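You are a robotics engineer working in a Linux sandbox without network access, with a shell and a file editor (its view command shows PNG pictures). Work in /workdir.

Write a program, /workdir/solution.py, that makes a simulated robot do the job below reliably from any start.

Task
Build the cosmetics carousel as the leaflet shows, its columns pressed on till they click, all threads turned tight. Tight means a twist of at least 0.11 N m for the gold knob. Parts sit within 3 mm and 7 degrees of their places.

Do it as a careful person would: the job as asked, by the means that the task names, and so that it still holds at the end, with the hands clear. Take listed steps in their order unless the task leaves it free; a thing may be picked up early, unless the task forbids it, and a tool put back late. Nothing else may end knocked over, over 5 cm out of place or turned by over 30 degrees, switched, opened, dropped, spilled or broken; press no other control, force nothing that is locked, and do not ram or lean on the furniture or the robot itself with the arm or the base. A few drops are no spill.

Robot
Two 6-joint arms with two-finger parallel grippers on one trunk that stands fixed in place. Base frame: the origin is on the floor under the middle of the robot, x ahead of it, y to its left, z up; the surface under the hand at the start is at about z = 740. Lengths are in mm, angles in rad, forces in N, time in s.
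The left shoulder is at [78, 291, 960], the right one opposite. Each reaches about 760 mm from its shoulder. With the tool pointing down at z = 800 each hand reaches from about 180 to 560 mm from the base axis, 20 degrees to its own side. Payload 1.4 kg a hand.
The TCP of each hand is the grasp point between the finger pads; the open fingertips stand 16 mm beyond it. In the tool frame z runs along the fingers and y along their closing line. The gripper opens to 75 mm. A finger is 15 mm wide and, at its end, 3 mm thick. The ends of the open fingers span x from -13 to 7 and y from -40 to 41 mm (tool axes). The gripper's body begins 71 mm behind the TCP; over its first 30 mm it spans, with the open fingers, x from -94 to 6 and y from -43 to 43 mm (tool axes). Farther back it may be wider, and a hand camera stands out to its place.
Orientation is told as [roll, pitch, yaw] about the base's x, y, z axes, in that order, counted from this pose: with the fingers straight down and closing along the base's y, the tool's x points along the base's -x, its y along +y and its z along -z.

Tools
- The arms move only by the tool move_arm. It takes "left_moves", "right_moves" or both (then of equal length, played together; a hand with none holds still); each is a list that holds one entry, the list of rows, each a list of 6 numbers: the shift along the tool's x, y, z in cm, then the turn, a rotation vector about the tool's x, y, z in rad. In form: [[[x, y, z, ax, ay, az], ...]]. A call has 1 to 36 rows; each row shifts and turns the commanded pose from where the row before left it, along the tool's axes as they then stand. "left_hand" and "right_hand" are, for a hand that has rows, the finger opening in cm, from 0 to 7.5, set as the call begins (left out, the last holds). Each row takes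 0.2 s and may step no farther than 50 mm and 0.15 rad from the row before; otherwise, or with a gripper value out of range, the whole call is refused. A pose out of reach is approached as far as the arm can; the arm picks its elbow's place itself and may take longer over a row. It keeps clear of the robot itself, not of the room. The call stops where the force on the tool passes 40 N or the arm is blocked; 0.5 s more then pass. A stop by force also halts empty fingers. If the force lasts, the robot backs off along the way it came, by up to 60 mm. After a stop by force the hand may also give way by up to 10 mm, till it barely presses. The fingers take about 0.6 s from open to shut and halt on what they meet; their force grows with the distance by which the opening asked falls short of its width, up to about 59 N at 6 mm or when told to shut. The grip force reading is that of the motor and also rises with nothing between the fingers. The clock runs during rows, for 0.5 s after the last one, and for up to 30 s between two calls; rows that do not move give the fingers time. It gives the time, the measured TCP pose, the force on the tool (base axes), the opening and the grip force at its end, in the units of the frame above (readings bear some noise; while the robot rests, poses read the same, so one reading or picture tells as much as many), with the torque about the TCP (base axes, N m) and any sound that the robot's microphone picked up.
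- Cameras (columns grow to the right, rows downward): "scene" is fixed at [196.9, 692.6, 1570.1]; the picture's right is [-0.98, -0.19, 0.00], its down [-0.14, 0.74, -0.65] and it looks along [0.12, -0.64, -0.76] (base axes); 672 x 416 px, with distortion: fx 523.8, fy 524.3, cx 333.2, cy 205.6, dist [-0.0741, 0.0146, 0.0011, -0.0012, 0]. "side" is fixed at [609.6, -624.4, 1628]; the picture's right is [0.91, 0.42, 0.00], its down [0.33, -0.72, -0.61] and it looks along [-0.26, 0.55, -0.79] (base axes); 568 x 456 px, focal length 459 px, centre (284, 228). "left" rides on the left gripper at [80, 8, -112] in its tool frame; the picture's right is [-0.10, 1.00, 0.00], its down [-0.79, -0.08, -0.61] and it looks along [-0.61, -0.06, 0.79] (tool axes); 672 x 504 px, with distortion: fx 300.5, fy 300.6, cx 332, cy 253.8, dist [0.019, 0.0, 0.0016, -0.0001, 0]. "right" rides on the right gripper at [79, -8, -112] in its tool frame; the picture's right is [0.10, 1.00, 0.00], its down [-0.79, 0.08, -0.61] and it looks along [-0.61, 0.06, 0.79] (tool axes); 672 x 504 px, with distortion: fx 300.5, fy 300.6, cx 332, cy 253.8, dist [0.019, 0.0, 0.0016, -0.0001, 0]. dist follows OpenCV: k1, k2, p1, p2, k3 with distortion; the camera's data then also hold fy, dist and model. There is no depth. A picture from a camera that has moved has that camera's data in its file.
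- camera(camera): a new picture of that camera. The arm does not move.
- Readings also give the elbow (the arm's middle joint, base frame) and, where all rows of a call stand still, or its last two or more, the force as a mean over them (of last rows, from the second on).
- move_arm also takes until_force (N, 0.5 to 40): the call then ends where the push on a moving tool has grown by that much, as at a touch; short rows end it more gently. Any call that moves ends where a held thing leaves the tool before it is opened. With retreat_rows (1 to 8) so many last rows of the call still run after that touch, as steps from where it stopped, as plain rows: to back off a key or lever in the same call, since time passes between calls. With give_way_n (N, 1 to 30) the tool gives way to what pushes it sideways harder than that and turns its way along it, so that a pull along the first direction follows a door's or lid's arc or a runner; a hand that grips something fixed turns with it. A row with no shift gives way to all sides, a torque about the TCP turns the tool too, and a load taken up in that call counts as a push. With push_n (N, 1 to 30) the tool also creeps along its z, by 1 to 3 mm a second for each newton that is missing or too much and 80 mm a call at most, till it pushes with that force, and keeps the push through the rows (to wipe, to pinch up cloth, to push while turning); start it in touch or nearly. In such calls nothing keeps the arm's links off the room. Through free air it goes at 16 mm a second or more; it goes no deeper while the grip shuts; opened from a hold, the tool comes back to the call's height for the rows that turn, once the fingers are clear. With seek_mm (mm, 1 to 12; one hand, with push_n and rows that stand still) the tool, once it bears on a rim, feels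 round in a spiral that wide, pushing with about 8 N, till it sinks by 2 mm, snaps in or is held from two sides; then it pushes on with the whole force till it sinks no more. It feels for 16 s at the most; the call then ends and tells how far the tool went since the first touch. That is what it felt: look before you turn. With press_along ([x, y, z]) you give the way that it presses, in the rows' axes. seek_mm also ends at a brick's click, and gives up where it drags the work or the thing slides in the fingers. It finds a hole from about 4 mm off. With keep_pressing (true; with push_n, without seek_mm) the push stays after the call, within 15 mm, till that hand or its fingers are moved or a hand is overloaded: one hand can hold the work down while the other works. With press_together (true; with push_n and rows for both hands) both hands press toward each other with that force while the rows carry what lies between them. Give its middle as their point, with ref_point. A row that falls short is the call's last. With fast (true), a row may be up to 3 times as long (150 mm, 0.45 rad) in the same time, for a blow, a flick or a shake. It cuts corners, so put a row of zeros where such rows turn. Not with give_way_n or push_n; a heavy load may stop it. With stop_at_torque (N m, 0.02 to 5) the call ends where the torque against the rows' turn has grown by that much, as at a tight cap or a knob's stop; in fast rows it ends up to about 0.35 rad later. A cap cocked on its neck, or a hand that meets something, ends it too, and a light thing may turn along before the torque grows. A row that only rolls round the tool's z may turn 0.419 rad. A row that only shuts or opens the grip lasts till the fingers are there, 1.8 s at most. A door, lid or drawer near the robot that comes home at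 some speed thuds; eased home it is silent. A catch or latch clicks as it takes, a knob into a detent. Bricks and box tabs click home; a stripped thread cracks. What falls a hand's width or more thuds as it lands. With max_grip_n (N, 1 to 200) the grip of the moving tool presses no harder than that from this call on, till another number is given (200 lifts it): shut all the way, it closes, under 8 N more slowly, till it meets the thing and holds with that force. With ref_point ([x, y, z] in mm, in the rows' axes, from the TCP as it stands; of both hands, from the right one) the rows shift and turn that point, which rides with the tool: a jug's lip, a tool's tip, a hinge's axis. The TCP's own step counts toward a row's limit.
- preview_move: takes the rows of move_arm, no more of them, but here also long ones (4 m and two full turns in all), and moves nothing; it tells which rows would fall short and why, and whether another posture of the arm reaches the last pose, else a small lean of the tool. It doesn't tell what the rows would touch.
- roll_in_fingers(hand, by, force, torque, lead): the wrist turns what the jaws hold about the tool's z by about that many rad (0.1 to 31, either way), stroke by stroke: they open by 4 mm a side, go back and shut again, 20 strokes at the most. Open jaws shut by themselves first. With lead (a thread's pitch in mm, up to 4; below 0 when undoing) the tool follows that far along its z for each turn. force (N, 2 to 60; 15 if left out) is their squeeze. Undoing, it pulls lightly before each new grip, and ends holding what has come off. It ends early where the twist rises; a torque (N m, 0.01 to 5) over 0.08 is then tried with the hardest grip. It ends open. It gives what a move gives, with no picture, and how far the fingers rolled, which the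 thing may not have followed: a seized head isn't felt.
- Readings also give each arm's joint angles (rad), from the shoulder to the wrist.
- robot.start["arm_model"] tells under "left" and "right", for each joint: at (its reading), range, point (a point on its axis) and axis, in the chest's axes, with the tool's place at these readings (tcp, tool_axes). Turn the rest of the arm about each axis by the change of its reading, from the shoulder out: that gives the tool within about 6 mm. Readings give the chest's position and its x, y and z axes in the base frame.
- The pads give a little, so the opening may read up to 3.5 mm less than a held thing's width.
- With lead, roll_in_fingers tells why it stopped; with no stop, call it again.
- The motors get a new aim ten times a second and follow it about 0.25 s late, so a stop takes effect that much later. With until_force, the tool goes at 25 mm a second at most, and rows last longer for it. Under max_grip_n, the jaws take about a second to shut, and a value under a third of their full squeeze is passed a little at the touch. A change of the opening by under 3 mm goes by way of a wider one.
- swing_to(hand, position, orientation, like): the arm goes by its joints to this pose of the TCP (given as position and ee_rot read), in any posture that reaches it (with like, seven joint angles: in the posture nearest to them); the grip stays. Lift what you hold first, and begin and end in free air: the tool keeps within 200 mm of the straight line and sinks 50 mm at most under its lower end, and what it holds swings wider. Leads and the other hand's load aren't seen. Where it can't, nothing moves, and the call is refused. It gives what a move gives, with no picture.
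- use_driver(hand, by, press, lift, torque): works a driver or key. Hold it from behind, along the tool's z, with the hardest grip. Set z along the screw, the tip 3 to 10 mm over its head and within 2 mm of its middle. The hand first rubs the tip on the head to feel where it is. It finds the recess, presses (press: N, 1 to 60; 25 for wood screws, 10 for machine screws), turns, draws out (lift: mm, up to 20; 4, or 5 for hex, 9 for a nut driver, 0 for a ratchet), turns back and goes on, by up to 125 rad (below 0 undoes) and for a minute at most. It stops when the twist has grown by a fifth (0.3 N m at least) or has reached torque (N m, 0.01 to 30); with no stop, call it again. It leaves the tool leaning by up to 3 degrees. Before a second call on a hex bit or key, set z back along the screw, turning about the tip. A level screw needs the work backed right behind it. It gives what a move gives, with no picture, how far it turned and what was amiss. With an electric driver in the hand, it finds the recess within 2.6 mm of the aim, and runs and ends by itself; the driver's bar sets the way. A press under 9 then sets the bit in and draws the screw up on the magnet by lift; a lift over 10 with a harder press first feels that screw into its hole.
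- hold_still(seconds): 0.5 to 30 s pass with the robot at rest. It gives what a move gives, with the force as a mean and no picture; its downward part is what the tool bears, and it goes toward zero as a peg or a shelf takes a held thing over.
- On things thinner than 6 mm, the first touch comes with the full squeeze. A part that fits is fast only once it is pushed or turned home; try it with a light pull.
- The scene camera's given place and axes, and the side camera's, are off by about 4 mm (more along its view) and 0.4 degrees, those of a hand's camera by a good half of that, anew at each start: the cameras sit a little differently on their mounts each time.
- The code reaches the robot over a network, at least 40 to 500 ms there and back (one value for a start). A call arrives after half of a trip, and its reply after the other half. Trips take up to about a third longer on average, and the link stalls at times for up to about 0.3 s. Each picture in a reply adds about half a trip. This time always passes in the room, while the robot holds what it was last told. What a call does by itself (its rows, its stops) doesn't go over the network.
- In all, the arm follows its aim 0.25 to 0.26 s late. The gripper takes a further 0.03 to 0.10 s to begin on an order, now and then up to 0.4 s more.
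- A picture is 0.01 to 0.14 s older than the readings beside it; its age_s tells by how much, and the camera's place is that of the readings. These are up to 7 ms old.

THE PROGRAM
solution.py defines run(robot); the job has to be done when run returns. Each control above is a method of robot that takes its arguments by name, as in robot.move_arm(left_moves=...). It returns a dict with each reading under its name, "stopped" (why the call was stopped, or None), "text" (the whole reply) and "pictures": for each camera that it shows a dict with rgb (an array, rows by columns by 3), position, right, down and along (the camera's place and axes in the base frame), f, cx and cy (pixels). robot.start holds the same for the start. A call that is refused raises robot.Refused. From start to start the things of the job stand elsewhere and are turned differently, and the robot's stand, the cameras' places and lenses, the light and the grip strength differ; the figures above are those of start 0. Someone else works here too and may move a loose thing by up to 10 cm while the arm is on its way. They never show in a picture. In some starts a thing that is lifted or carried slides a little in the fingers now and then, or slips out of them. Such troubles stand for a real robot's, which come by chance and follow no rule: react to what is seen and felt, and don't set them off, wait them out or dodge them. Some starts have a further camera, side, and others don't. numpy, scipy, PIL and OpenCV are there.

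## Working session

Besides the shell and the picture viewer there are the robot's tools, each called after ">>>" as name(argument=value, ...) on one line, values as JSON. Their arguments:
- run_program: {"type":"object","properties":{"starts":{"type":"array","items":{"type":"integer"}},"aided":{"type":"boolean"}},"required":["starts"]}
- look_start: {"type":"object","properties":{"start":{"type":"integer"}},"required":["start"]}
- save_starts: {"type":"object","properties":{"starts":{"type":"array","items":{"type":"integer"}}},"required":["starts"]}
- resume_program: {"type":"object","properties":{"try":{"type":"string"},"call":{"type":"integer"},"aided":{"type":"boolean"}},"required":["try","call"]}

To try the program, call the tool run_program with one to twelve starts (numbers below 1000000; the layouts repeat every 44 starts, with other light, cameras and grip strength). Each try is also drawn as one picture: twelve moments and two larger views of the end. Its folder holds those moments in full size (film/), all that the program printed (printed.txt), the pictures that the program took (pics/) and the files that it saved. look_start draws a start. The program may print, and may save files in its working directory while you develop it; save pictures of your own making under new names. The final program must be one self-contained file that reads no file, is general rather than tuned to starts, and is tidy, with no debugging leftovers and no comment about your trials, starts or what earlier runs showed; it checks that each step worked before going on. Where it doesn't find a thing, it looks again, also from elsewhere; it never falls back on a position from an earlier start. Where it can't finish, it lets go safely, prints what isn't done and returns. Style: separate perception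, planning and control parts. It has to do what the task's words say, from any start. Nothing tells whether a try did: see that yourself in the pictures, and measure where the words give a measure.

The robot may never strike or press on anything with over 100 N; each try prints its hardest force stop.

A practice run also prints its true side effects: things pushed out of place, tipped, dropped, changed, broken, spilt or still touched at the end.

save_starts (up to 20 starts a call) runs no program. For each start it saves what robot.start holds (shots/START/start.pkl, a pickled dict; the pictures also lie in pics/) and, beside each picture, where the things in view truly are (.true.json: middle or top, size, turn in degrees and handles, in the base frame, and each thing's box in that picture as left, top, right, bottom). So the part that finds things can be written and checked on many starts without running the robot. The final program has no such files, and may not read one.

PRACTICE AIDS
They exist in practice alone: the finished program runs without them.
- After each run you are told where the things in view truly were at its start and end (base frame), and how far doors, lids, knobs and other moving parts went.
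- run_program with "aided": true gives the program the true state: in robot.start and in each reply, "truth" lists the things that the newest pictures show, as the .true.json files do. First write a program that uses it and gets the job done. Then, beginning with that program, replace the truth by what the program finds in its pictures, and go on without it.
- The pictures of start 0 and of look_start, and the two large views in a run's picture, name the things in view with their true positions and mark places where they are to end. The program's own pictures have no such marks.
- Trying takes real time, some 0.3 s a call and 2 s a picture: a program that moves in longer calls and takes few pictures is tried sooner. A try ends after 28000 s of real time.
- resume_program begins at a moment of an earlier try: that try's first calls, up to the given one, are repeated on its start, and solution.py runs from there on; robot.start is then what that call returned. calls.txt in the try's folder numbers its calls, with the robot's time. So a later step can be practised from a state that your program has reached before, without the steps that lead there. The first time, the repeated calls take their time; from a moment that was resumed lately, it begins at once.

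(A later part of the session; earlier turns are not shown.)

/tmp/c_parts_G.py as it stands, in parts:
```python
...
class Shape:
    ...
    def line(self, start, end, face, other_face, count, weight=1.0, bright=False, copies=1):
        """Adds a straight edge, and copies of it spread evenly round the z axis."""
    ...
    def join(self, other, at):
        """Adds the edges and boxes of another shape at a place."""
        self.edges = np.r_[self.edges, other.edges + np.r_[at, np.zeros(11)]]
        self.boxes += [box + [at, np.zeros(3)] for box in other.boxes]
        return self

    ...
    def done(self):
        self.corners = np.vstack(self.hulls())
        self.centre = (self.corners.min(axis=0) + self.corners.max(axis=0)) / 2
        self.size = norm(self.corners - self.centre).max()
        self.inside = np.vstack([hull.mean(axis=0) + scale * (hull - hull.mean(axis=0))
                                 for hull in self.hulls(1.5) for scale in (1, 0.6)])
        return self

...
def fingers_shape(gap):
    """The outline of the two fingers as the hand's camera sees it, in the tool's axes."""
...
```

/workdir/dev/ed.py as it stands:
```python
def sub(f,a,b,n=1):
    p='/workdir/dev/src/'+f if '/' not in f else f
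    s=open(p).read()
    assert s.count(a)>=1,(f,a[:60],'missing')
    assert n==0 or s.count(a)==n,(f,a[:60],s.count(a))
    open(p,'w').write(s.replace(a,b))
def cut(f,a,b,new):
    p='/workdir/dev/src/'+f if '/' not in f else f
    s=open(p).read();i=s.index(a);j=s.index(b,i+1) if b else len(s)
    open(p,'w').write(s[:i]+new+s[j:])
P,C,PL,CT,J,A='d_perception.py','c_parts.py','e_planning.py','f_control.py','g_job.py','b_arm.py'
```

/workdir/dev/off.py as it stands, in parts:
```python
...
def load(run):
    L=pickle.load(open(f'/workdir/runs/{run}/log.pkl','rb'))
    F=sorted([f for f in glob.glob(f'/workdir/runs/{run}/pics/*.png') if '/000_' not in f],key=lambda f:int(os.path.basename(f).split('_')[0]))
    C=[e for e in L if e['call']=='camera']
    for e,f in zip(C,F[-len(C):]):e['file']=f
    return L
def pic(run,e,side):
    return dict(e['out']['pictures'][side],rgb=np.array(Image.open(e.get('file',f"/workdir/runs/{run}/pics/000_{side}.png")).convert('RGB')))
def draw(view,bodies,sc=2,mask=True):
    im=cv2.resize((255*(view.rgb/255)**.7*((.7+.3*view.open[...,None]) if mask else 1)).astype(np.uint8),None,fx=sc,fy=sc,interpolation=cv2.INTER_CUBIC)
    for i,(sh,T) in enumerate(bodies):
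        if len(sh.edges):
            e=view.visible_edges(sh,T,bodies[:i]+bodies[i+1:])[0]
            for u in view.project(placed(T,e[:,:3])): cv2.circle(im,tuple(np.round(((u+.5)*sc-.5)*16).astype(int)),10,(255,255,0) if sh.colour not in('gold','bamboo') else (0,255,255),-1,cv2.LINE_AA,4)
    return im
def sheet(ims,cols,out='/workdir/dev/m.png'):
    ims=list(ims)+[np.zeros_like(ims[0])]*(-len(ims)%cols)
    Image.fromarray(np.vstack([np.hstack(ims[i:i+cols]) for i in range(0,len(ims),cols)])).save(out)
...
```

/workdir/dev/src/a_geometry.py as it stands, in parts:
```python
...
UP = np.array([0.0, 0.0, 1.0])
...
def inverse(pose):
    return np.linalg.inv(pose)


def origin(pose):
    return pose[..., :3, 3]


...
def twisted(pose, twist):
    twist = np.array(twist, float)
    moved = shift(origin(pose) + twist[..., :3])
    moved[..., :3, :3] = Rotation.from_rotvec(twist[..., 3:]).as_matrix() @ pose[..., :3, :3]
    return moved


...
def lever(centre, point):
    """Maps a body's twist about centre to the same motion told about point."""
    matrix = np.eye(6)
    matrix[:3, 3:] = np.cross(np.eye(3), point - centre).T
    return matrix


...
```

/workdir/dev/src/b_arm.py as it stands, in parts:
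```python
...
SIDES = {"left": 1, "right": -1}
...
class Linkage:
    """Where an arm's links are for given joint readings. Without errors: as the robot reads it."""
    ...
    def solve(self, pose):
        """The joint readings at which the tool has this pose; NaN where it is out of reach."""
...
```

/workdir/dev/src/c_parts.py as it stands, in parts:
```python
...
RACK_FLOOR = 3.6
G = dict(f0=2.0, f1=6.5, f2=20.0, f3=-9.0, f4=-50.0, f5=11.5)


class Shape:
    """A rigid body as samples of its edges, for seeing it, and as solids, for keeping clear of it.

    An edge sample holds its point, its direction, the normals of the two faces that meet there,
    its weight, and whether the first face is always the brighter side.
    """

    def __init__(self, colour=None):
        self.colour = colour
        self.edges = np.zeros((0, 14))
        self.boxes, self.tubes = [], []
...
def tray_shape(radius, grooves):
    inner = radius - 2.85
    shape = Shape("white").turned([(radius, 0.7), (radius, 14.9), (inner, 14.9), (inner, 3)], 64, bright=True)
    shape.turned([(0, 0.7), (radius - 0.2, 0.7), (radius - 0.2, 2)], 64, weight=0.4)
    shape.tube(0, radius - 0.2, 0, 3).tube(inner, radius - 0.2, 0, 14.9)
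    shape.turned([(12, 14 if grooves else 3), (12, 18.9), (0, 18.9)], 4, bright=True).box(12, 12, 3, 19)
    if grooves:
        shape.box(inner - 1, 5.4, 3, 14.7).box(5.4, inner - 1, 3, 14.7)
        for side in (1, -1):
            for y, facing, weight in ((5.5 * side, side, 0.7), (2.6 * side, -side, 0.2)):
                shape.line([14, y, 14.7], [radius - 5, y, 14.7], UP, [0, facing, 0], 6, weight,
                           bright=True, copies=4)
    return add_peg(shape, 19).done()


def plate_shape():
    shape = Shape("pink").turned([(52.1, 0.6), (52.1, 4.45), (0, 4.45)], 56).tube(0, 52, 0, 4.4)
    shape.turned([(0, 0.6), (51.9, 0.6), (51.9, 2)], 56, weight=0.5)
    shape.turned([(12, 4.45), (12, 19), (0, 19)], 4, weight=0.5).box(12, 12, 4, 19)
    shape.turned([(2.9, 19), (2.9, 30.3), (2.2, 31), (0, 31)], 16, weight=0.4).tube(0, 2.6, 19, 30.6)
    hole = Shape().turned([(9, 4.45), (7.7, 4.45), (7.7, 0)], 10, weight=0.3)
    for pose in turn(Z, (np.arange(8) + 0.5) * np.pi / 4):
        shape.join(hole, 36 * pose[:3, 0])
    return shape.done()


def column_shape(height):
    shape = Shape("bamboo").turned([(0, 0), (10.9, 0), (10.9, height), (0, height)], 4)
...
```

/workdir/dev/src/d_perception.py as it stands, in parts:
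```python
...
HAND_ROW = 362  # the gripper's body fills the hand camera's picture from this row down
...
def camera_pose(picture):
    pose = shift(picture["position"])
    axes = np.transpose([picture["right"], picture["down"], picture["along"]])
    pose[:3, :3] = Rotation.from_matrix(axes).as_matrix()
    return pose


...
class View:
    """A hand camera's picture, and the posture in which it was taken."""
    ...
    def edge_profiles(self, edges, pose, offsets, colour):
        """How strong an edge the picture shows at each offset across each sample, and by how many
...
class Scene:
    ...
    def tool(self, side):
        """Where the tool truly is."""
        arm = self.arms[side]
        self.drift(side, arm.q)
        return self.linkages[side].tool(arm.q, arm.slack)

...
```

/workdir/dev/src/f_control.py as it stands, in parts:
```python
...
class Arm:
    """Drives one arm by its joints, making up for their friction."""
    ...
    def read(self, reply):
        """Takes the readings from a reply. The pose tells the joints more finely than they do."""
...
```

>>> run_program(starts=[0,3,10], aided=true)

```text
start 0: the program ran to its end; ended at 234 s after 148 calls; force stops 0; side effects: none; picture: runs/012_start0/film.png
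truly, at the start (base frame, mm): carousel foot middle [373.0, -19.0, 766.0], turned -88.0 degrees; glide ring middle [326.0, -228.0, 752.0], turned 176.0 degrees; large round tray middle [435.0, 228.0, 764.0], turned -88.0 degrees; medium round tray middle [498.0, -298.0, 764.0], turned 8.0 degrees; small round tray middle [214.0, 256.0, 764.0], turned -154.0 degrees; brush plate middle [319.0, -360.0, 763.0], turned -78.0 degrees; tall divider middle [238.0, 143.0, 781.0], turned 2.0 degrees; tall divider middle [239.0, 109.0, 781.0], turned 2.0 degrees; tall divider middle [240.0, 75.0, 781.0], turned 2.0 degrees; tall divider middle [241.0, 41.0, 781.0], turned 2.0 degrees; low divider middle [244.0, -67.0, 769.0], turned 2.0 degrees; low divider middle [245.0, -101.0, 769.0], turned 2.0 degrees; low divider middle [246.0, -135.0, 769.0], turned 2.0 degrees; low divider middle [247.0, -169.0, 769.0], turned 2.0 degrees; long bamboo column middle [508.0, -127.0, 787.0], turned -1.0 degrees; short bamboo column middle [339.0, -132.0, 772.0], turned -34.0 degrees
truly, at the end (base frame, mm): carousel foot middle [373.0, -19.0, 766.0], turned -88.0 degrees; glide ring middle [326.0, -228.0, 752.0], turned 176.0 degrees; large round tray middle [435.0, 228.0, 764.0], turned -88.0 degrees; medium round tray middle [498.0, -298.0, 764.0], turned 8.0 degrees; small round tray middle [214.0, 256.0, 764.0], turned -154.0 degrees; brush plate middle [319.0, -360.0, 763.0], turned -78.0 degrees; tall divider middle [238.0, 143.0, 781.0], turned 2.0 degrees; tall divider middle [239.0, 109.0, 781.0], turned 2.0 degrees; tall divider middle [240.0, 75.0, 781.0], turned 2.0 degrees; tall divider middle [241.0, 41.0, 781.0], turned 2.0 degrees; low divider middle [244.0,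 -67.0, 769.0], turned 2.0 degrees; low divider middle [245.0, -101.0, 769.0], turned 2.0 degrees; low divider middle [246.0, -135.0, 769.0], turned 2.0 degrees; low divider middle [247.0, -169.0, 769.0], turned 2.0 degrees; long bamboo column middle [508.0, -127.0, 787.0], turned -1.0 degrees; short bamboo column middle [339.0, -132.0, 772.0], turned -34.0 degrees
high tcp over foot 90.42 lean 0.009 True [-1.1 -2.1  0.5]
hover tcp over foot 30.87 lean 0.004 True [-0.1 -0.6  0.3]
gap tcp over foot 30.83 lean 0.005 True [-0.6 -0.1  0.1]
gap tcp over foot 30.74 lean 0.005 True [-0.4 -0.3  0. ]
gap tcp over foot 30.63 lean 0.005 True [-1.2 -1.4  0.2]
gap tcp over foot 30.61 lean 0.005 True [0.  0.3 0.3]
hover tcp over foot 32.95 lean 0.002 True [-0.9 -0.3  0.9]
touch tcp over foot 15.25 lean 0.003 True [ 0.7 -0.2  2.5]
[0, 0, -8] [-0.6 -0.1  6. ] [ 0.31  0.39 -0.19 -0.01 -0.04  0.27]
press tcp over foot 15.14 lean 0.003 True [-0.6 -0.1  6. ]
[0, 0, -15] [-0.8 -0.5 13.2] [ 0.26  3.42 -0.77 -1.72  1.92  0.23]
press tcp over foot 14.1 lean 0.005 False [-0.8 -0.5 13.2]
[4, 0, -15] [-4.  -1.4 13.2] [-5.09  3.05  0.23 -4.82  5.14 -0.97]
[-4, 0, -15] [ 4.5  0.7 13. ] [ 1.89  3.2   0.53  3.15 -1.47 -0.1 ]
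[0, 5, -15] [-0.8 -4.7 14.4] [ 2.66  1.9  -0.1  -4.11 -4.91  2.58]
[0, -5, -15] [-1.6  1.8 13.7] [-4.32  3.96 -0.21  5.71  8.55 -2.28]
[0, 0, -22] [ 0.3 -0.2 19. ] [ 0.86  5.18  0.59 -3.87  4.83  0.71]
press tcp over foot 13.01 lean 0.01 False [ 0.3 -0.2 19. ]
relaxed tcp over foot 14.96 lean 0.005 True [1.6 1.8 2.4]
high tcp over foot 88.25 lean 0.589 True [-0.6  1.3  0.1]
hover tcp over foot 30.65 lean 0.593 True [ 0.6 -0.3  0.8]
touch tcp over foot 16.63 lean 0.606 True [-0.5 -1.3  4.2]
[0, 0, -8] [ 0.  -0.4  5.6] [ 1.96  0.25  0.36  4.06  2.48 -1.4 ]
press tcp over foot 16.49 lean 0.604 False [ 0.  -0.4  5.6]
[0, 0, -15] [ 1.8 -0.2 11.1] [ 0.66  2.74  0.96 10.5   3.7  -3.04]
press tcp over foot 14.9 lean 0.596 False [ 1.8 -0.2 11.1]
[4, 0, -15] [-3.6 -0.8 11.1] [-4.35  2.8   0.03  2.42  6.81 -3.38]
[-4, 0, -15] [ 3.  -0.6 14.9] [ 4.3   2.73  1.37 14.84  1.47 -1.41]
[0, 5, -15] [ 0.5 -4.7 10.4] [ 4.03  1.51  0.51  4.53 -2.3  -0.49]
[0, -5, -15] [ 0.8  2.4 14.7] [-4.45  3.93  2.18 13.75 11.05 -5.43]
[0, 0, -22] [-0.7 -0.8 20.1] [ 0.83  5.84  0.94 12.99  5.85 -4.25]
press tcp over foot 13.78 lean 0.592 False [-0.7 -0.8 20.1]
relaxed tcp over foot 16.91 lean 0.605 False [-2.3 -1.5  3.4]
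real 390 cpu 21 sim 234

start 3: the program ran to its end; ended at 251 s after 142 calls; force stops 0; side effects: org foot is still touched; picture: runs/012_start3/film.png
truly, at the start (base frame, mm): carousel foot middle [365.0, -80.0, 766.0], turned -90.0 degrees; glide ring middle [318.0, -239.0, 752.0], turned 75.0 degrees; large round tray middle [427.0, 195.0, 764.0], turned 97.0 degrees; medium round tray middle [483.0, -348.0, 764.0], turned 72.0 degrees; small round tray middle [252.0, 284.0, 764.0], turned 5.0 degrees; brush plate middle [235.0, -407.0, 763.0], turned -133.0 degrees; tall divider middle [235.0, 86.0, 781.0], turned 0.0 degrees; tall divider middle [235.0, 52.0, 781.0], turned 0.0 degrees; tall divider middle [235.0, 18.0, 781.0], turned 0.0 degrees; tall divider middle [235.0, -16.0, 781.0], turned 0.0 degrees; low divider middle [235.0, -124.0, 769.0], turned 0.0 degrees; low divider middle [235.0, -158.0, 769.0], turned 0.0 degrees; low divider middle [235.0, -192.0, 769.0], turned 0.0 degrees; low divider middle [235.0, -226.0, 769.0], turned 0.0 degrees; long bamboo column middle [189.0, 145.0, 787.0], turned 0.0 degrees; short bamboo column middle [464.0, -64.0, 772.0], turned 150.0 degrees
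truly, at the end (base frame, mm): carousel foot middle [365.0, -80.0, 766.0], turned -90.0 degrees; glide ring middle [318.0, -239.0, 752.0], turned 75.0 degrees; large round tray middle [427.0, 195.0, 764.0], turned 97.0 degrees; medium round tray middle [483.0, -348.0, 764.0], turned 71.0 degrees; small round tray middle [252.0, 284.0, 764.0], turned 5.0 degrees; brush plate middle [235.0, -407.0, 763.0], turned -133.0 degrees; tall divider middle [235.0, 86.0, 781.0], turned 0.0 degrees; tall divider middle [235.0, 52.0, 781.0], turned 0.0 degrees; tall divider middle [235.0, 18.0, 781.0], turned 0.0 degrees; tall divider middle [235.0, -16.0, 781.0], turned 0.0 degrees; low divider middle [235.0, -124.0, 769.0], turned 0.0 degrees; low divider middle [235.0, -158.0, 769.0], turned 0.0 degrees; low divider middle [235.0, -192.0, 769.0], turned 0.0 degrees; low divider middle [235.0, -226.0, 769.0], turned 0.0 degrees; long bamboo column middle [189.0, 145.0, 787.0], turned 0.0 degrees; short bamboo column middle [464.0, -64.0, 772.0], turned 150.0 degrees
high tcp over foot 88.66 lean 0.012 True [-0.3  0.5 -0.4]
hover tcp over foot 32.36 lean 0.004 True [-1.2 -1.1 -0.1]
gap tcp over foot 32.27 lean 0.004 True [-1.9 -1.  -0.5]
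gap tcp over foot 32.21 lean 0.004 True [-0.6  0.   0.4]
gap tcp over foot 32.15 lean 0.004 True [-0.9 -0.7  0. ]
gap tcp over foot 32.1 lean 0.003 True [-0.2 -0.3 -0.2]
hover tcp over foot 30.18 lean 0.002 True [-1.2 -0.7 -0.3]
touch tcp over foot 18.35 lean 0.005 True [-2.2 -1.1  6.6]
[0, 0, -8] [-0.6 -0.4  7.8] [ 2.51 -0.16  0.82 -0.38 -0.06  0.45]
press tcp over foot 18.33 lean 0.006 True [-0.6 -0.4  7.8]
[0, 0, -15] [ 0.5  0.6 14.3] [ 2.51  1.53  1.25 -2.37 -0.06  0.45]
press tcp over foot 17.88 lean 0.005 True [ 0.5  0.6 14.3]
[4, 0, -15] [-4.5 -0.3 14.3] [-2.32  0.83  0.9  -4.79  2.86 -1.4 ]
[-4, 0, -15] [ 2.6  0.2 15.1] [ 4.11  2.47  1.17  4.12 -5.69  0.1 ]
[0, 5, -15] [-2.  -4.2 16.6] [ 5.11  1.61 -0.04 -4.56 -7.12  1.1 ]
[0, -5, -15] [ 0.4  4.  15.8] [-2.12  2.14  1.31  2.02  3.25 -2.11]
[0, 0, -22] [-1.1 -2.1 20.9] [ 1.88  3.8   0.93 -3.05 -1.91 -0.11]
press tcp over foot 17.13 lean 0.006 False [-1.1 -2.1 20.9]
relaxed tcp over foot 18.3 lean 0.006 True [-0.6  1.1  3.5]
high tcp over foot 88.86 lean 0.596 True [ 0.8  0.  -0.7]
hover tcp over foot 28.68 lean 0.6 True [-0.4 -0.4  0.3]
touch tcp over foot 19.35 lean 0.628 True [-1.6 -2.   6.2]
[0, 0, -8] [ 0.4 -1.2 10.5] [ 3.85  1.16  2.41 -3.66  0.23  0.13]
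press tcp over foot 19.15 lean 0.63 True [ 0.4 -1.2 10.5]
[0, 0, -15] [ 0.6 -0.2 13.6] [5.18 2.65 3.64 3.93 1.21 0.81]
press tcp over foot 18.14 lean 0.624 False [ 0.6 -0.2 13.6]
[4, 0, -15] [-2.7  1.1 12.8] [-1.39  1.72  3.13 -3.1   3.66 -1.06]
Traceback (most recent call last):
  File "solution.py", line 1177, in run
    try: _run(SPY)
         ~~~~^^^^^
  File "solution.py", line 1145, in run
    push(np.array(F));print(F,a.force,(a.q-q0)*1e3)
    ~~~~^^^^^^^^^^^^^
  File "solution.py", line 1133, in push
    a.play([*np.linspace(a.aim,aim,n+1)[1:],aim,aim,aim]);LOG[-1].update(tag='push',F=F,q0=q0.copy())
    ~~~~~~^^^^^^^^^^^^^^^^^^^^^^^^^^^^^^^^^^^^^^^^^^^^^^^
  File "solution.py", line 1168, in new
    out = old(self, *a, **k); after(self, out, *a, **k); return out
  File "solution.py", line 1071, in play
    raise Trouble(f"the {self.side} arm stopped: {reply['stopped'] or 'out of reach'}")
<run_path>.Trouble: the right arm stopped: out of reach
real 387 cpu 21 sim 251

start 10: the program ran to its end; ended at 253 s after 148 calls; force stops 0; side effects: none; picture: runs/012_start10/film.png
truly, at the start (base frame, mm): carousel foot middle [414.0, -200.0, 766.0], turned -90.0 degrees; glide ring middle [385.0, -371.0, 752.0], turned 31.0 degrees; large round tray middle [483.0, 45.0, 764.0], turned -90.0 degrees; medium round tray middle [525.0, -504.0, 764.0], turned 75.0 degrees; small round tray middle [261.0, 143.0, 764.0], turned -127.0 degrees; brush plate middle [260.0, -449.0, 763.0], turned 126.0 degrees; tall divider middle [283.0, -35.0, 781.0], turned 0.0 degrees; tall divider middle [283.0, -69.0, 781.0], turned 0.0 degrees; tall divider middle [284.0, -103.0, 781.0], turned 0.0 degrees; tall divider middle [284.0, -137.0, 781.0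], turned 0.0 degrees; low divider middle [284.0, -245.0, 769.0], turned 0.0 degrees; low divider middle [284.0, -279.0, 769.0], turned 0.0 degrees; low divider middle [284.0, -313.0, 769.0], turned 0.0 degrees; low divider middle [284.0, -347.0, 769.0], turned 0.0 degrees; long bamboo column middle [627.0, -317.0, 769.0], turned 180.0 degrees; short bamboo column middle [463.0, -72.0, 772.0], turned -177.0 degrees
truly, at the end (base frame, mm): carousel foot middle [414.0, -200.0, 766.0], turned -90.0 degrees; glide ring middle [385.0, -371.0, 752.0], turned 31.0 degrees; large round tray middle [483.0, 45.0, 764.0], turned -90.0 degrees; medium round tray middle [525.0, -504.0, 764.0], turned 75.0 degrees; small round tray middle [261.0, 143.0, 764.0], turned -127.0 degrees; brush plate middle [260.0, -449.0, 763.0], turned 126.0 degrees; tall divider middle [283.0, -35.0, 781.0], turned 0.0 degrees; tall divider middle [283.0, -69.0, 781.0], turned 0.0 degrees; tall divider middle [284.0, -103.0, 781.0], turned 0.0 degrees; tall divider middle [284.0, -137.0, 781.0], turned 0.0 degrees; low divider middle [284.0, -245.0, 769.0], turned 0.0 degrees; low divider middle [284.0, -279.0, 769.0], turned 0.0 degrees; low divider middle [284.0, -313.0, 769.0], turned 0.0 degrees; low divider middle [284.0, -347.0, 769.0], turned 0.0 degrees; long bamboo column middle [627.0, -317.0, 769.0], turned -180.0 degrees; short bamboo column middle [463.0, -72.0, 772.0], turned -177.0 degrees
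high tcp over foot 89.62 lean 0.008 True [ 0.1 -0.6  0.4]
hover tcp over foot 29.95 lean 0.011 True [0.5 0.  0.5]
gap tcp over foot 29.7 lean 0.01 True [ 0.4  0.9 -0.3]
gap tcp over foot 29.63 lean 0.008 True [0.2 0.4 0.7]
gap tcp over foot 29.52 lean 0.008 True [ 0.8  0.6 -0.3]
gap tcp over foot 29.1 lean 0.009 True [0.1 0.2 0.6]
hover tcp over foot 30.53 lean 0.003 True [-0.5 -0.2  0.5]
touch tcp over foot 20.55 lean 0.012 True [-1.5  0.3  7.1]
[0, 0, -8] [1.3 0.6 8.5] [-1.    1.23 -0.87  1.44  0.12 -0.01]
press tcp over foot 20.36 lean 0.013 True [1.3 0.6 8.5]
[0, 0, -15] [ 1.2  0.6 15.2] [-1.05  2.7   0.57 -1.53  0.4  -0.06]
press tcp over foot 19.73 lean 0.014 True [ 1.2  0.6 15.2]
[4, 0, -15] [-3.1  0.8 13.1] [-2.02  1.55  1.25 -5.2   3.01 -0.02]
[-4, 0, -15] [ 3.2  0.6 14.7] [ 1.92  3.72  0.48  8.16 -3.2  -0.97]
[0, 5, -15] [-1.3 -3.3 13.7] [ 4.74  2.05  0.6  -2.82 -6.92  1.63]
[0, -5, -15] [ 0.6  4.  14. ] [-4.16  2.77  1.56 -1.27  5.46 -3.91]
[0, 0, -22] [ 0.7  0.2 20.9] [-1.61  5.73  0.62 -2.81 -0.32 -1.43]
press tcp over foot 18.68 lean 0.016 False [ 0.7  0.2 20.9]
relaxed tcp over foot 20.29 lean 0.014 True [1.1 1.  4.6]
high tcp over foot 87.84 lean 0.596 True [ 1.3  0.8 -0.7]
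hover tcp over foot 29.57 lean 0.595 True [ 1.  -0.8  0.3]
touch tcp over foot 19.91 lean 0.626 True [-1.3 -0.2  6.1]
[0, 0, -8] [0.4 0.6 8. ] [-0.74  1.01  1.04  1.77  2.22  0.85]
press tcp over foot 19.25 lean 0.623 False [0.4 0.6 8. ]
[0, 0, -15] [ 1.4  1.3 12.2] [-0.45  3.43  2.67  8.23 -0.25  0.86]
press tcp over foot 18.05 lean 0.617 False [ 1.4  1.3 12.2]
[4, 0, -15] [-1.9  0.3 11.3] [-2.38  2.27  1.1   1.53  2.53 -0.56]
[-4, 0, -15] [ 2.6  0.3 14.9] [ 0.5   4.08  8.64 10.46 -3.51  1.38]
[0, 5, -15] [ 0.3 -2.1 12.9] [ 6.01  2.28  1.53  3.42 -7.21  3.86]
[0, -5, -15] [ 0.   4.9 12.8] [-3.48  2.5   3.37 10.27  5.07 -1.67]
[0, 0, -22] [-0.3 -0.4 19.6] [-0.52  6.96  6.26  9.99 -1.7   0.62]
press tcp over foot 15.86 lean 0.608 False [-0.3 -0.4 19.6]
relaxed tcp over foot 19.9 lean 0.626 True [-3.4 -0.8  9. ]
real 365 cpu 25 sim 253
```

```bash
cd /workdir/dev; cat > t7.py <<'EOF'
exec(open('/workdir/dev/off.py').read())
ims=[]
for s in(0,3,10):
    run=f'012_start{s}';L=load(run)
    for e in L:
        for k in e['out']:
            if 'reach' in k:print(k,e['out'][k])
    Pq=[e for e in L if e.get('tag')=='pulse']
    for rows in(1,2,4):
        for j in(3,4,5):print(s,rows,j+1,' | '.join(' '.join('%.0f'%((e['q']-e['q0'])[j]*np.sign(e['d'][j])*1e3) for e in Pq if e['rows']==rows and abs(abs(e['d'][j])*1e3-amp)<.1) for amp in(16,19,22,25,28,32)))
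    for e in [e for e in L if e.get('tag')=='gap'][::3]:
        im=pic(run,e,'right')['rgb'];ims.append(cv2.resize((255*(im[200:370,160:510]/255)**.6).astype(np.uint8),None,fx=2,fy=2,interpolation=cv2.INTER_CUBIC))
sheet(ims,2)
EOF
python3 t7.py
```

```text
0 1 4 3 0 -1 1 | 5 -0 -0 1 | 3 5 0 1 | 7 7 -1 0 | 6 6 -0 0 | 10 9 -0 0
0 1 5 0 0 2 0 | -0 -0 0 0 | 0 3 4 2 | 3 2 2 4 | 3 3 5 3 | 4 3 5 5
0 1 6 0 -0 0 0 | 1 0 0 0 | 3 4 0 0 | 2 3 0 0 | 2 1 4 3 | 9 4 3 4
0 2 4 6 6 2 2 | 9 5 2 0 | 11 10 -0 -0 | 13 16 -1 2 | 12 12 10 7 | 19 18 2 2
0 2 5 1 2 4 2 | 3 1 3 3 | 2 4 3 3 | 6 7 8 6 | 8 9 10 10 | 11 9 12 12
0 2 6 0 4 2 -1 | 4 4 2 2 | 0 2 3 3 | 4 6 7 5 | 6 4 10 9 | 13 9 11 11
0 4 4 10 4 -0 -0 | 7 10 3 3 | 14 11 5 1 | 9 10 3 2 | 15 15 8 11 | 13 18 10 14
0 4 5 5 1 6 6 | 1 3 3 5 | 7 7 9 10 | 8 7 11 10 | 11 9 14 15 | 14 14 13 12
0 4 6 -1 3 3 2 | 6 7 2 2 | 10 9 5 9 | 7 9 9 9 | 11 8 12 14 | 14 14 18 17
right hand out of reach, approached as far as the arm can row 4 (row 4: the arm would meet the robot's body; short by 11.0 mm and 0.035 rad)
3 1 4 -0 -0 4 1 | 1 0 0 2 | -0 5 2 1 | 3 5 -0 1 | 4 3 9 4 | 3 3 5 6
3 1 5 1 0 0 0 | 0 0 0 -0 | 1 0 1 0 | 2 2 2 4 | 4 1 2 1 | 7 5 5 3
3 1 6 -0 1 0 -0 | -1 1 1 0 | 1 1 0 0 | 1 1 0 1 | 2 0 -1 1 | 5 5 4 3
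3 2 4 3 2 -0 -0 | 7 5 3 1 | 6 6 5 3 | 5 7 14 9 | 8 10 7 7 | 11 9 12 8
3 2 5 -1 0 0 0 | 4 4 2 4 | 3 4 3 4 | 9 8 6 5 | 9 8 9 5 | 14 12 12 11
3 2 6 1 -0 -1 1 | 3 6 0 3 | 4 4 2 -1 | 7 8 2 2 | 9 9 8 5 | 14 8 11 11
3 4 4 3 2 3 2 | 6 2 8 6 | 0 6 9 9 | 5 7 10 17 | 5 9 13 17 | 13 13 19 7
3 4 5 -0 0 2 -1 | 5 3 5 5 | 5 6 6 5 | 10 9 9 3 | 12 12 12 10 | 14 15 11 9
3 4 6 -0 1 1 -0 | 6 5 2 3 | 0 3 1 6 | 13 11 7 4 | 11 9 11 7 | 15 20 13 14
10 1 4 -0 -0 1 -0 | 0 1 1 0 | 1 -1 0 5 | -1 2 4 1 | -0 -1 7 7 | 1 1 8 7
10 1 5 0 0 0 2 | 2 0 2 0 | 2 2 4 1 | 5 3 1 0 | 3 4 0 2 | 7 7 4 4
10 1 6 -0 -0 -1 0 | 3 3 1 1 | 2 1 3 0 | 2 2 2 1 | 2 0 1 4 | 7 3 6 5
10 2 4 -2 1 2 -2 | -0 -1 5 -0 | -0 -1 1 -0 | 4 4 9 2 | 4 6 13 0 | 7 9 16 4
10 2 5 1 2 2 1 | 7 3 6 2 | 6 4 5 2 | 10 10 8 3 | 10 12 6 5 | 15 13 14 5
10 2 6 1 3 3 2 | 4 2 4 3 | 4 3 5 7 | 9 7 8 11 | 8 9 8 8 | 15 13 14 13
10 4 4 -0 -0 2 0 | 1 3 5 2 | -0 2 6 0 | 7 10 17 4 | 4 5 18 3 | 8 9 20 6
10 4 5 1 2 3 1 | 8 6 10 2 | 8 8 8 5 | 8 8 10 4 | 9 12 13 6 | 13 12 11 13
10 4 6 2 4 4 6 | 3 2 8 7 | 10 8 12 11 | 9 8 11 11 | 9 8 11 16 | 14 14 13 16
```

View /workdir/dev/m.png

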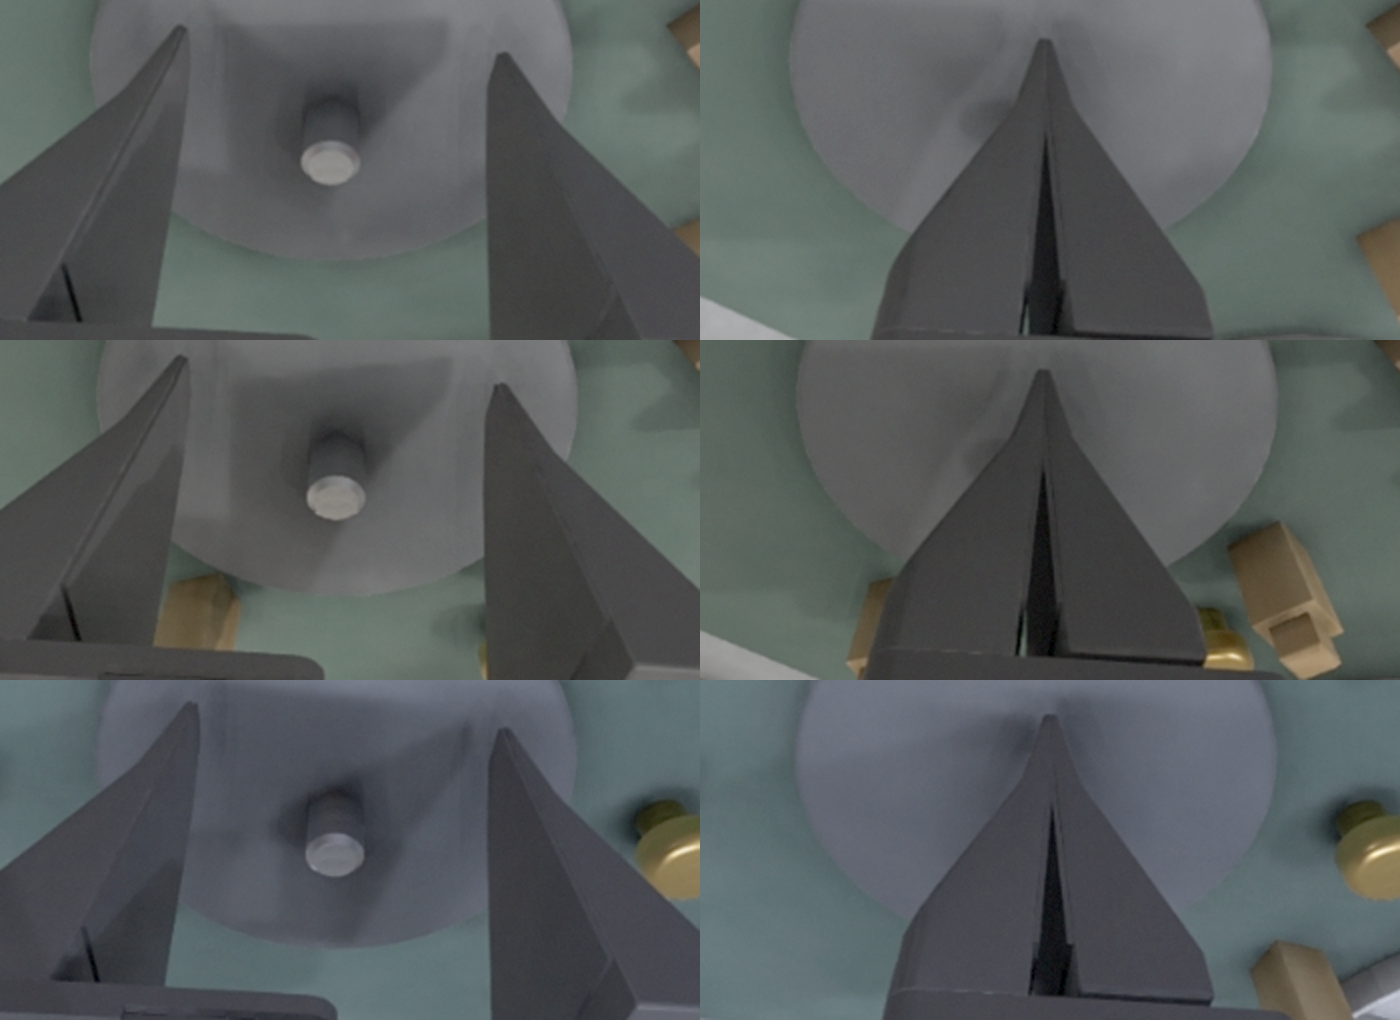

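```bash
cd /workdir/dev; ls ../shots/0 ../shots/0/pics; cat > /tmp/e.py <<'EOF'
exec(open('/workdir/dev/ed.py').read())
cut(C,'G = dict(','\n\nclass Shape','G = np.array([[4, 2, 10], [4.4, 5.5, -13], [4.4, 7, -18], [4.8, 21, -54], [-10, 0, 9.5], [-52, 0, -46], [4, 1, 11.5], [1, 0, 11.5], [-7, 0, 11.5]], float)\n')
cut(C,'''    for side in (1, -1):
        tip, knee''','''    return shape.done()


def resting''','''    for side in (1, -1):
        p = G * [1, side, 1] + [0, side * gap / 2, 0]
        shape.line(*p[0:2], [1, 0, 0], [0, side, 0.6], 10, 2).line(*p[2:4], [1, 0, 0], [0, side, 0.6], 12, 2)
        shape.line(p[6] - [0, 0.5, 0], p[6] + [0, 0.5, 0], [1, 0, 0], UP, 1)
        if gap > 30:
            shape.line(*p[4:6], [0, -side, 0], [-0.8, 0, 0.6], 12, 2).line(*p[7:9], [0, -side, 0], UP, 3)
''')
EOF
python3 /tmp/e.py; cat > fa.py <<'EOF'
exec(open('/workdir/dev/off.py').read())
groups={}
def addv(key,p,q,gap,side):
    lk=Linkage(side);m=inverse(lk.tool(q))@camera_pose(p);v=View(p,types.SimpleNamespace(side=side,q=q,slack=0,gap=gap),Linkage(side,m));v.open[:HAND_ROW]=1;v.gap=gap;v.redness=v.blueness=v.brightness=None
    groups.setdefault(key,dict(m0=m,x=np.zeros(6),V=[]))['V'].append(v)
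for r in sorted(glob.glob('../runs/01[12]*')):
    run=os.path.basename(r);L=load(run);s=int(run[9:]);n={}
    for e in L:
        if e['call']=='camera' and 'side' in e:
            n[e['side']]=n.get(e['side'],0)+1
            if (n[e['side']]==2 and run[:3]=='011') or e.get('tag')=='gap':addv((s,e['side']),pic(run,e,e['side']),e['q'],e['gap'],e['side'])
for s in range(48):
    st=pickle.load(open(f'../shots/{s}/start.pkl','rb'))
    for side in SIDES:a=Arm(types.SimpleNamespace(start=st),side);addv((s,side),st['pictures'][side],a.q,a.gap,side)
print([v.gap for v in groups[0,'right']['V']])
G0=G.copy();sp=np.array([2,2,2.5,.004,.004,.004])
for it,R in enumerate((9,7,5,4,3,3,2,2,2,1.5,1.5,1.5)):
    Hs=np.eye(27)*1.;bs=-(G-G0).ravel()*1.;sol=[];res=[]
    for g in groups.values():
        H=np.zeros((33,33));b=np.zeros(33);H[27:,27:]=np.diag(sp**-2.);b[27:]=-g['x']/sp**2
        for v in g['V']:
            v.pose=twisted(g['m0'],g['x']);v.eye=origin(v.pose);e=fingers_shape(v.gap).edges
            if not hasattr(v,'d'):
                key=v.gap>30;cache=globals().setdefault('cache',{})
                if key not in cache:
                    d=[]
                    for k in range(27):G.flat[k]+=1e-3;d.append((fingers_shape(v.gap).edges-e)[:,:3]/1e-3);G.flat[k]-=1e-3
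                    cache[key]=np.array(d)
                v.d=cache[key]
            offs=np.arange(-R-.5,R+.6,.5);s,gg=v.edge_profiles(e,np.eye(4),offs,'black');inn=s[:,1:-1];pk=inn*(inn>=s[:,:-2])*(inn>s[:,2:]);i=np.argmax(pk*np.exp(-.85*(offs[1:-1]/R)**2),1)
            a0,a1,a2=(s[np.arange(len(i)),i+k] for k in range(3));fd=np.clip((a1-.012)/.03,0,1)*(pk.max(1)>0);off=offs[i+1]+np.clip(.25*(a0-a2)/np.minimum(a0-2*a1+a2,-1e-9),-.5,.5)
            w=e[:,12]*fd/(1+(3*off/R)**2)/.3**2;Jm=np.c_[np.einsum('ni,kni->nk',gg[:,:3],v.d),-gg@lever(v.eye,np.zeros(3))];H+=Jm.T@(w[:,None]*Jm);b+=Jm.T@(w*off)
            if v.gap>30:res.append(off)
        K=np.linalg.solve(H[27:,27:],np.c_[H[27:,:27],b[27:]]);Hs+=H[:27,:27]-H[:27,27:]@K[:,:27];bs+=b[:27]-H[:27,27:]@K[:,27];sol.append(K)
    x=np.linalg.solve(Hs,bs);G+=x.reshape(9,3)
    for g,K in zip(groups.values(),sol):g['x']+=K[:,27]-K[:,:27]@x
print(G.round(2).tolist());Xs=np.array([g['x'] for g in groups.values()])*[1,1,1,1e3,1e3,1e3];print(Xs.mean(0),Xs.std(0));print(np.median(np.abs(res),0)[:38])
for s in(0,3,10):
    g=groups[s,'right'];print(s,g['x']*[1,1,1,1e3,1e3,1e3],(lever(origin(g['m0']),np.array([0,0,14.]))@g['x'])[:3])
ims=[]
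for v in groups[0,'right']['V'][:5]+groups[5,'left']['V'][1:]:ims.append(draw(v,[(fingers_shape(v.gap),np.eye(4))],2,False)[400:740,320:1020])
sheet(ims[2:],2)
EOF
python3 fa.py
```

```text
../shots/0:
pics
start.pkl

../shots/0/pics:
000_left.json
000_left.png
000_left.true.json
000_right.json
000_right.png
000_right.true.json
000_scene.json
000_scene.png
000_scene.true.json
000_side.json
000_side.png
000_side.true.json
[0.4, 75.0, 39.9, 20.1, 0.0, 74.9]
[[6.21, 1.77, 9.97], [6.26, 5.79, -12.94], [6.49, 7.15, -17.93], [6.59, 21.94, -53.6], [-9.05, -0.98, 8.66], [-53.78, 1.26, -44.44], [5.62, 1.0, 12.14], [0.93, -0.84, 12.3], [-7.03, -0.72, 11.71]]
[-0.36  0.07 -0.19  0.01 -0.2  -0.46] [1.61 1.01 3.03 2.62 2.11 2.08]
[0.1  0.09 0.1  0.09 0.1  0.1  0.09 0.11 0.09 0.09 0.06 0.09 0.07 0.09 0.07 0.07 0.08 0.08 0.1  0.1  0.11 0.28 0.09 0.41 0.15 0.32 0.28 0.21 0.21 0.16 0.13 0.18 0.29 1.5  1.5  0.14 0.13
 0.1 ]
0 [ 0.51  0.2   1.78 -0.9   1.11  4.07] [ 0.62 -0.01  1.86]
3 [-0.27  2.18 -0.25  5.11 -0.78  1.1 ] [-0.38  1.45 -0.27]
10 [ 2.11 -0.41 -2.05  2.25 -0.93  5.26] [ 1.96 -1.11 -2.11]
```

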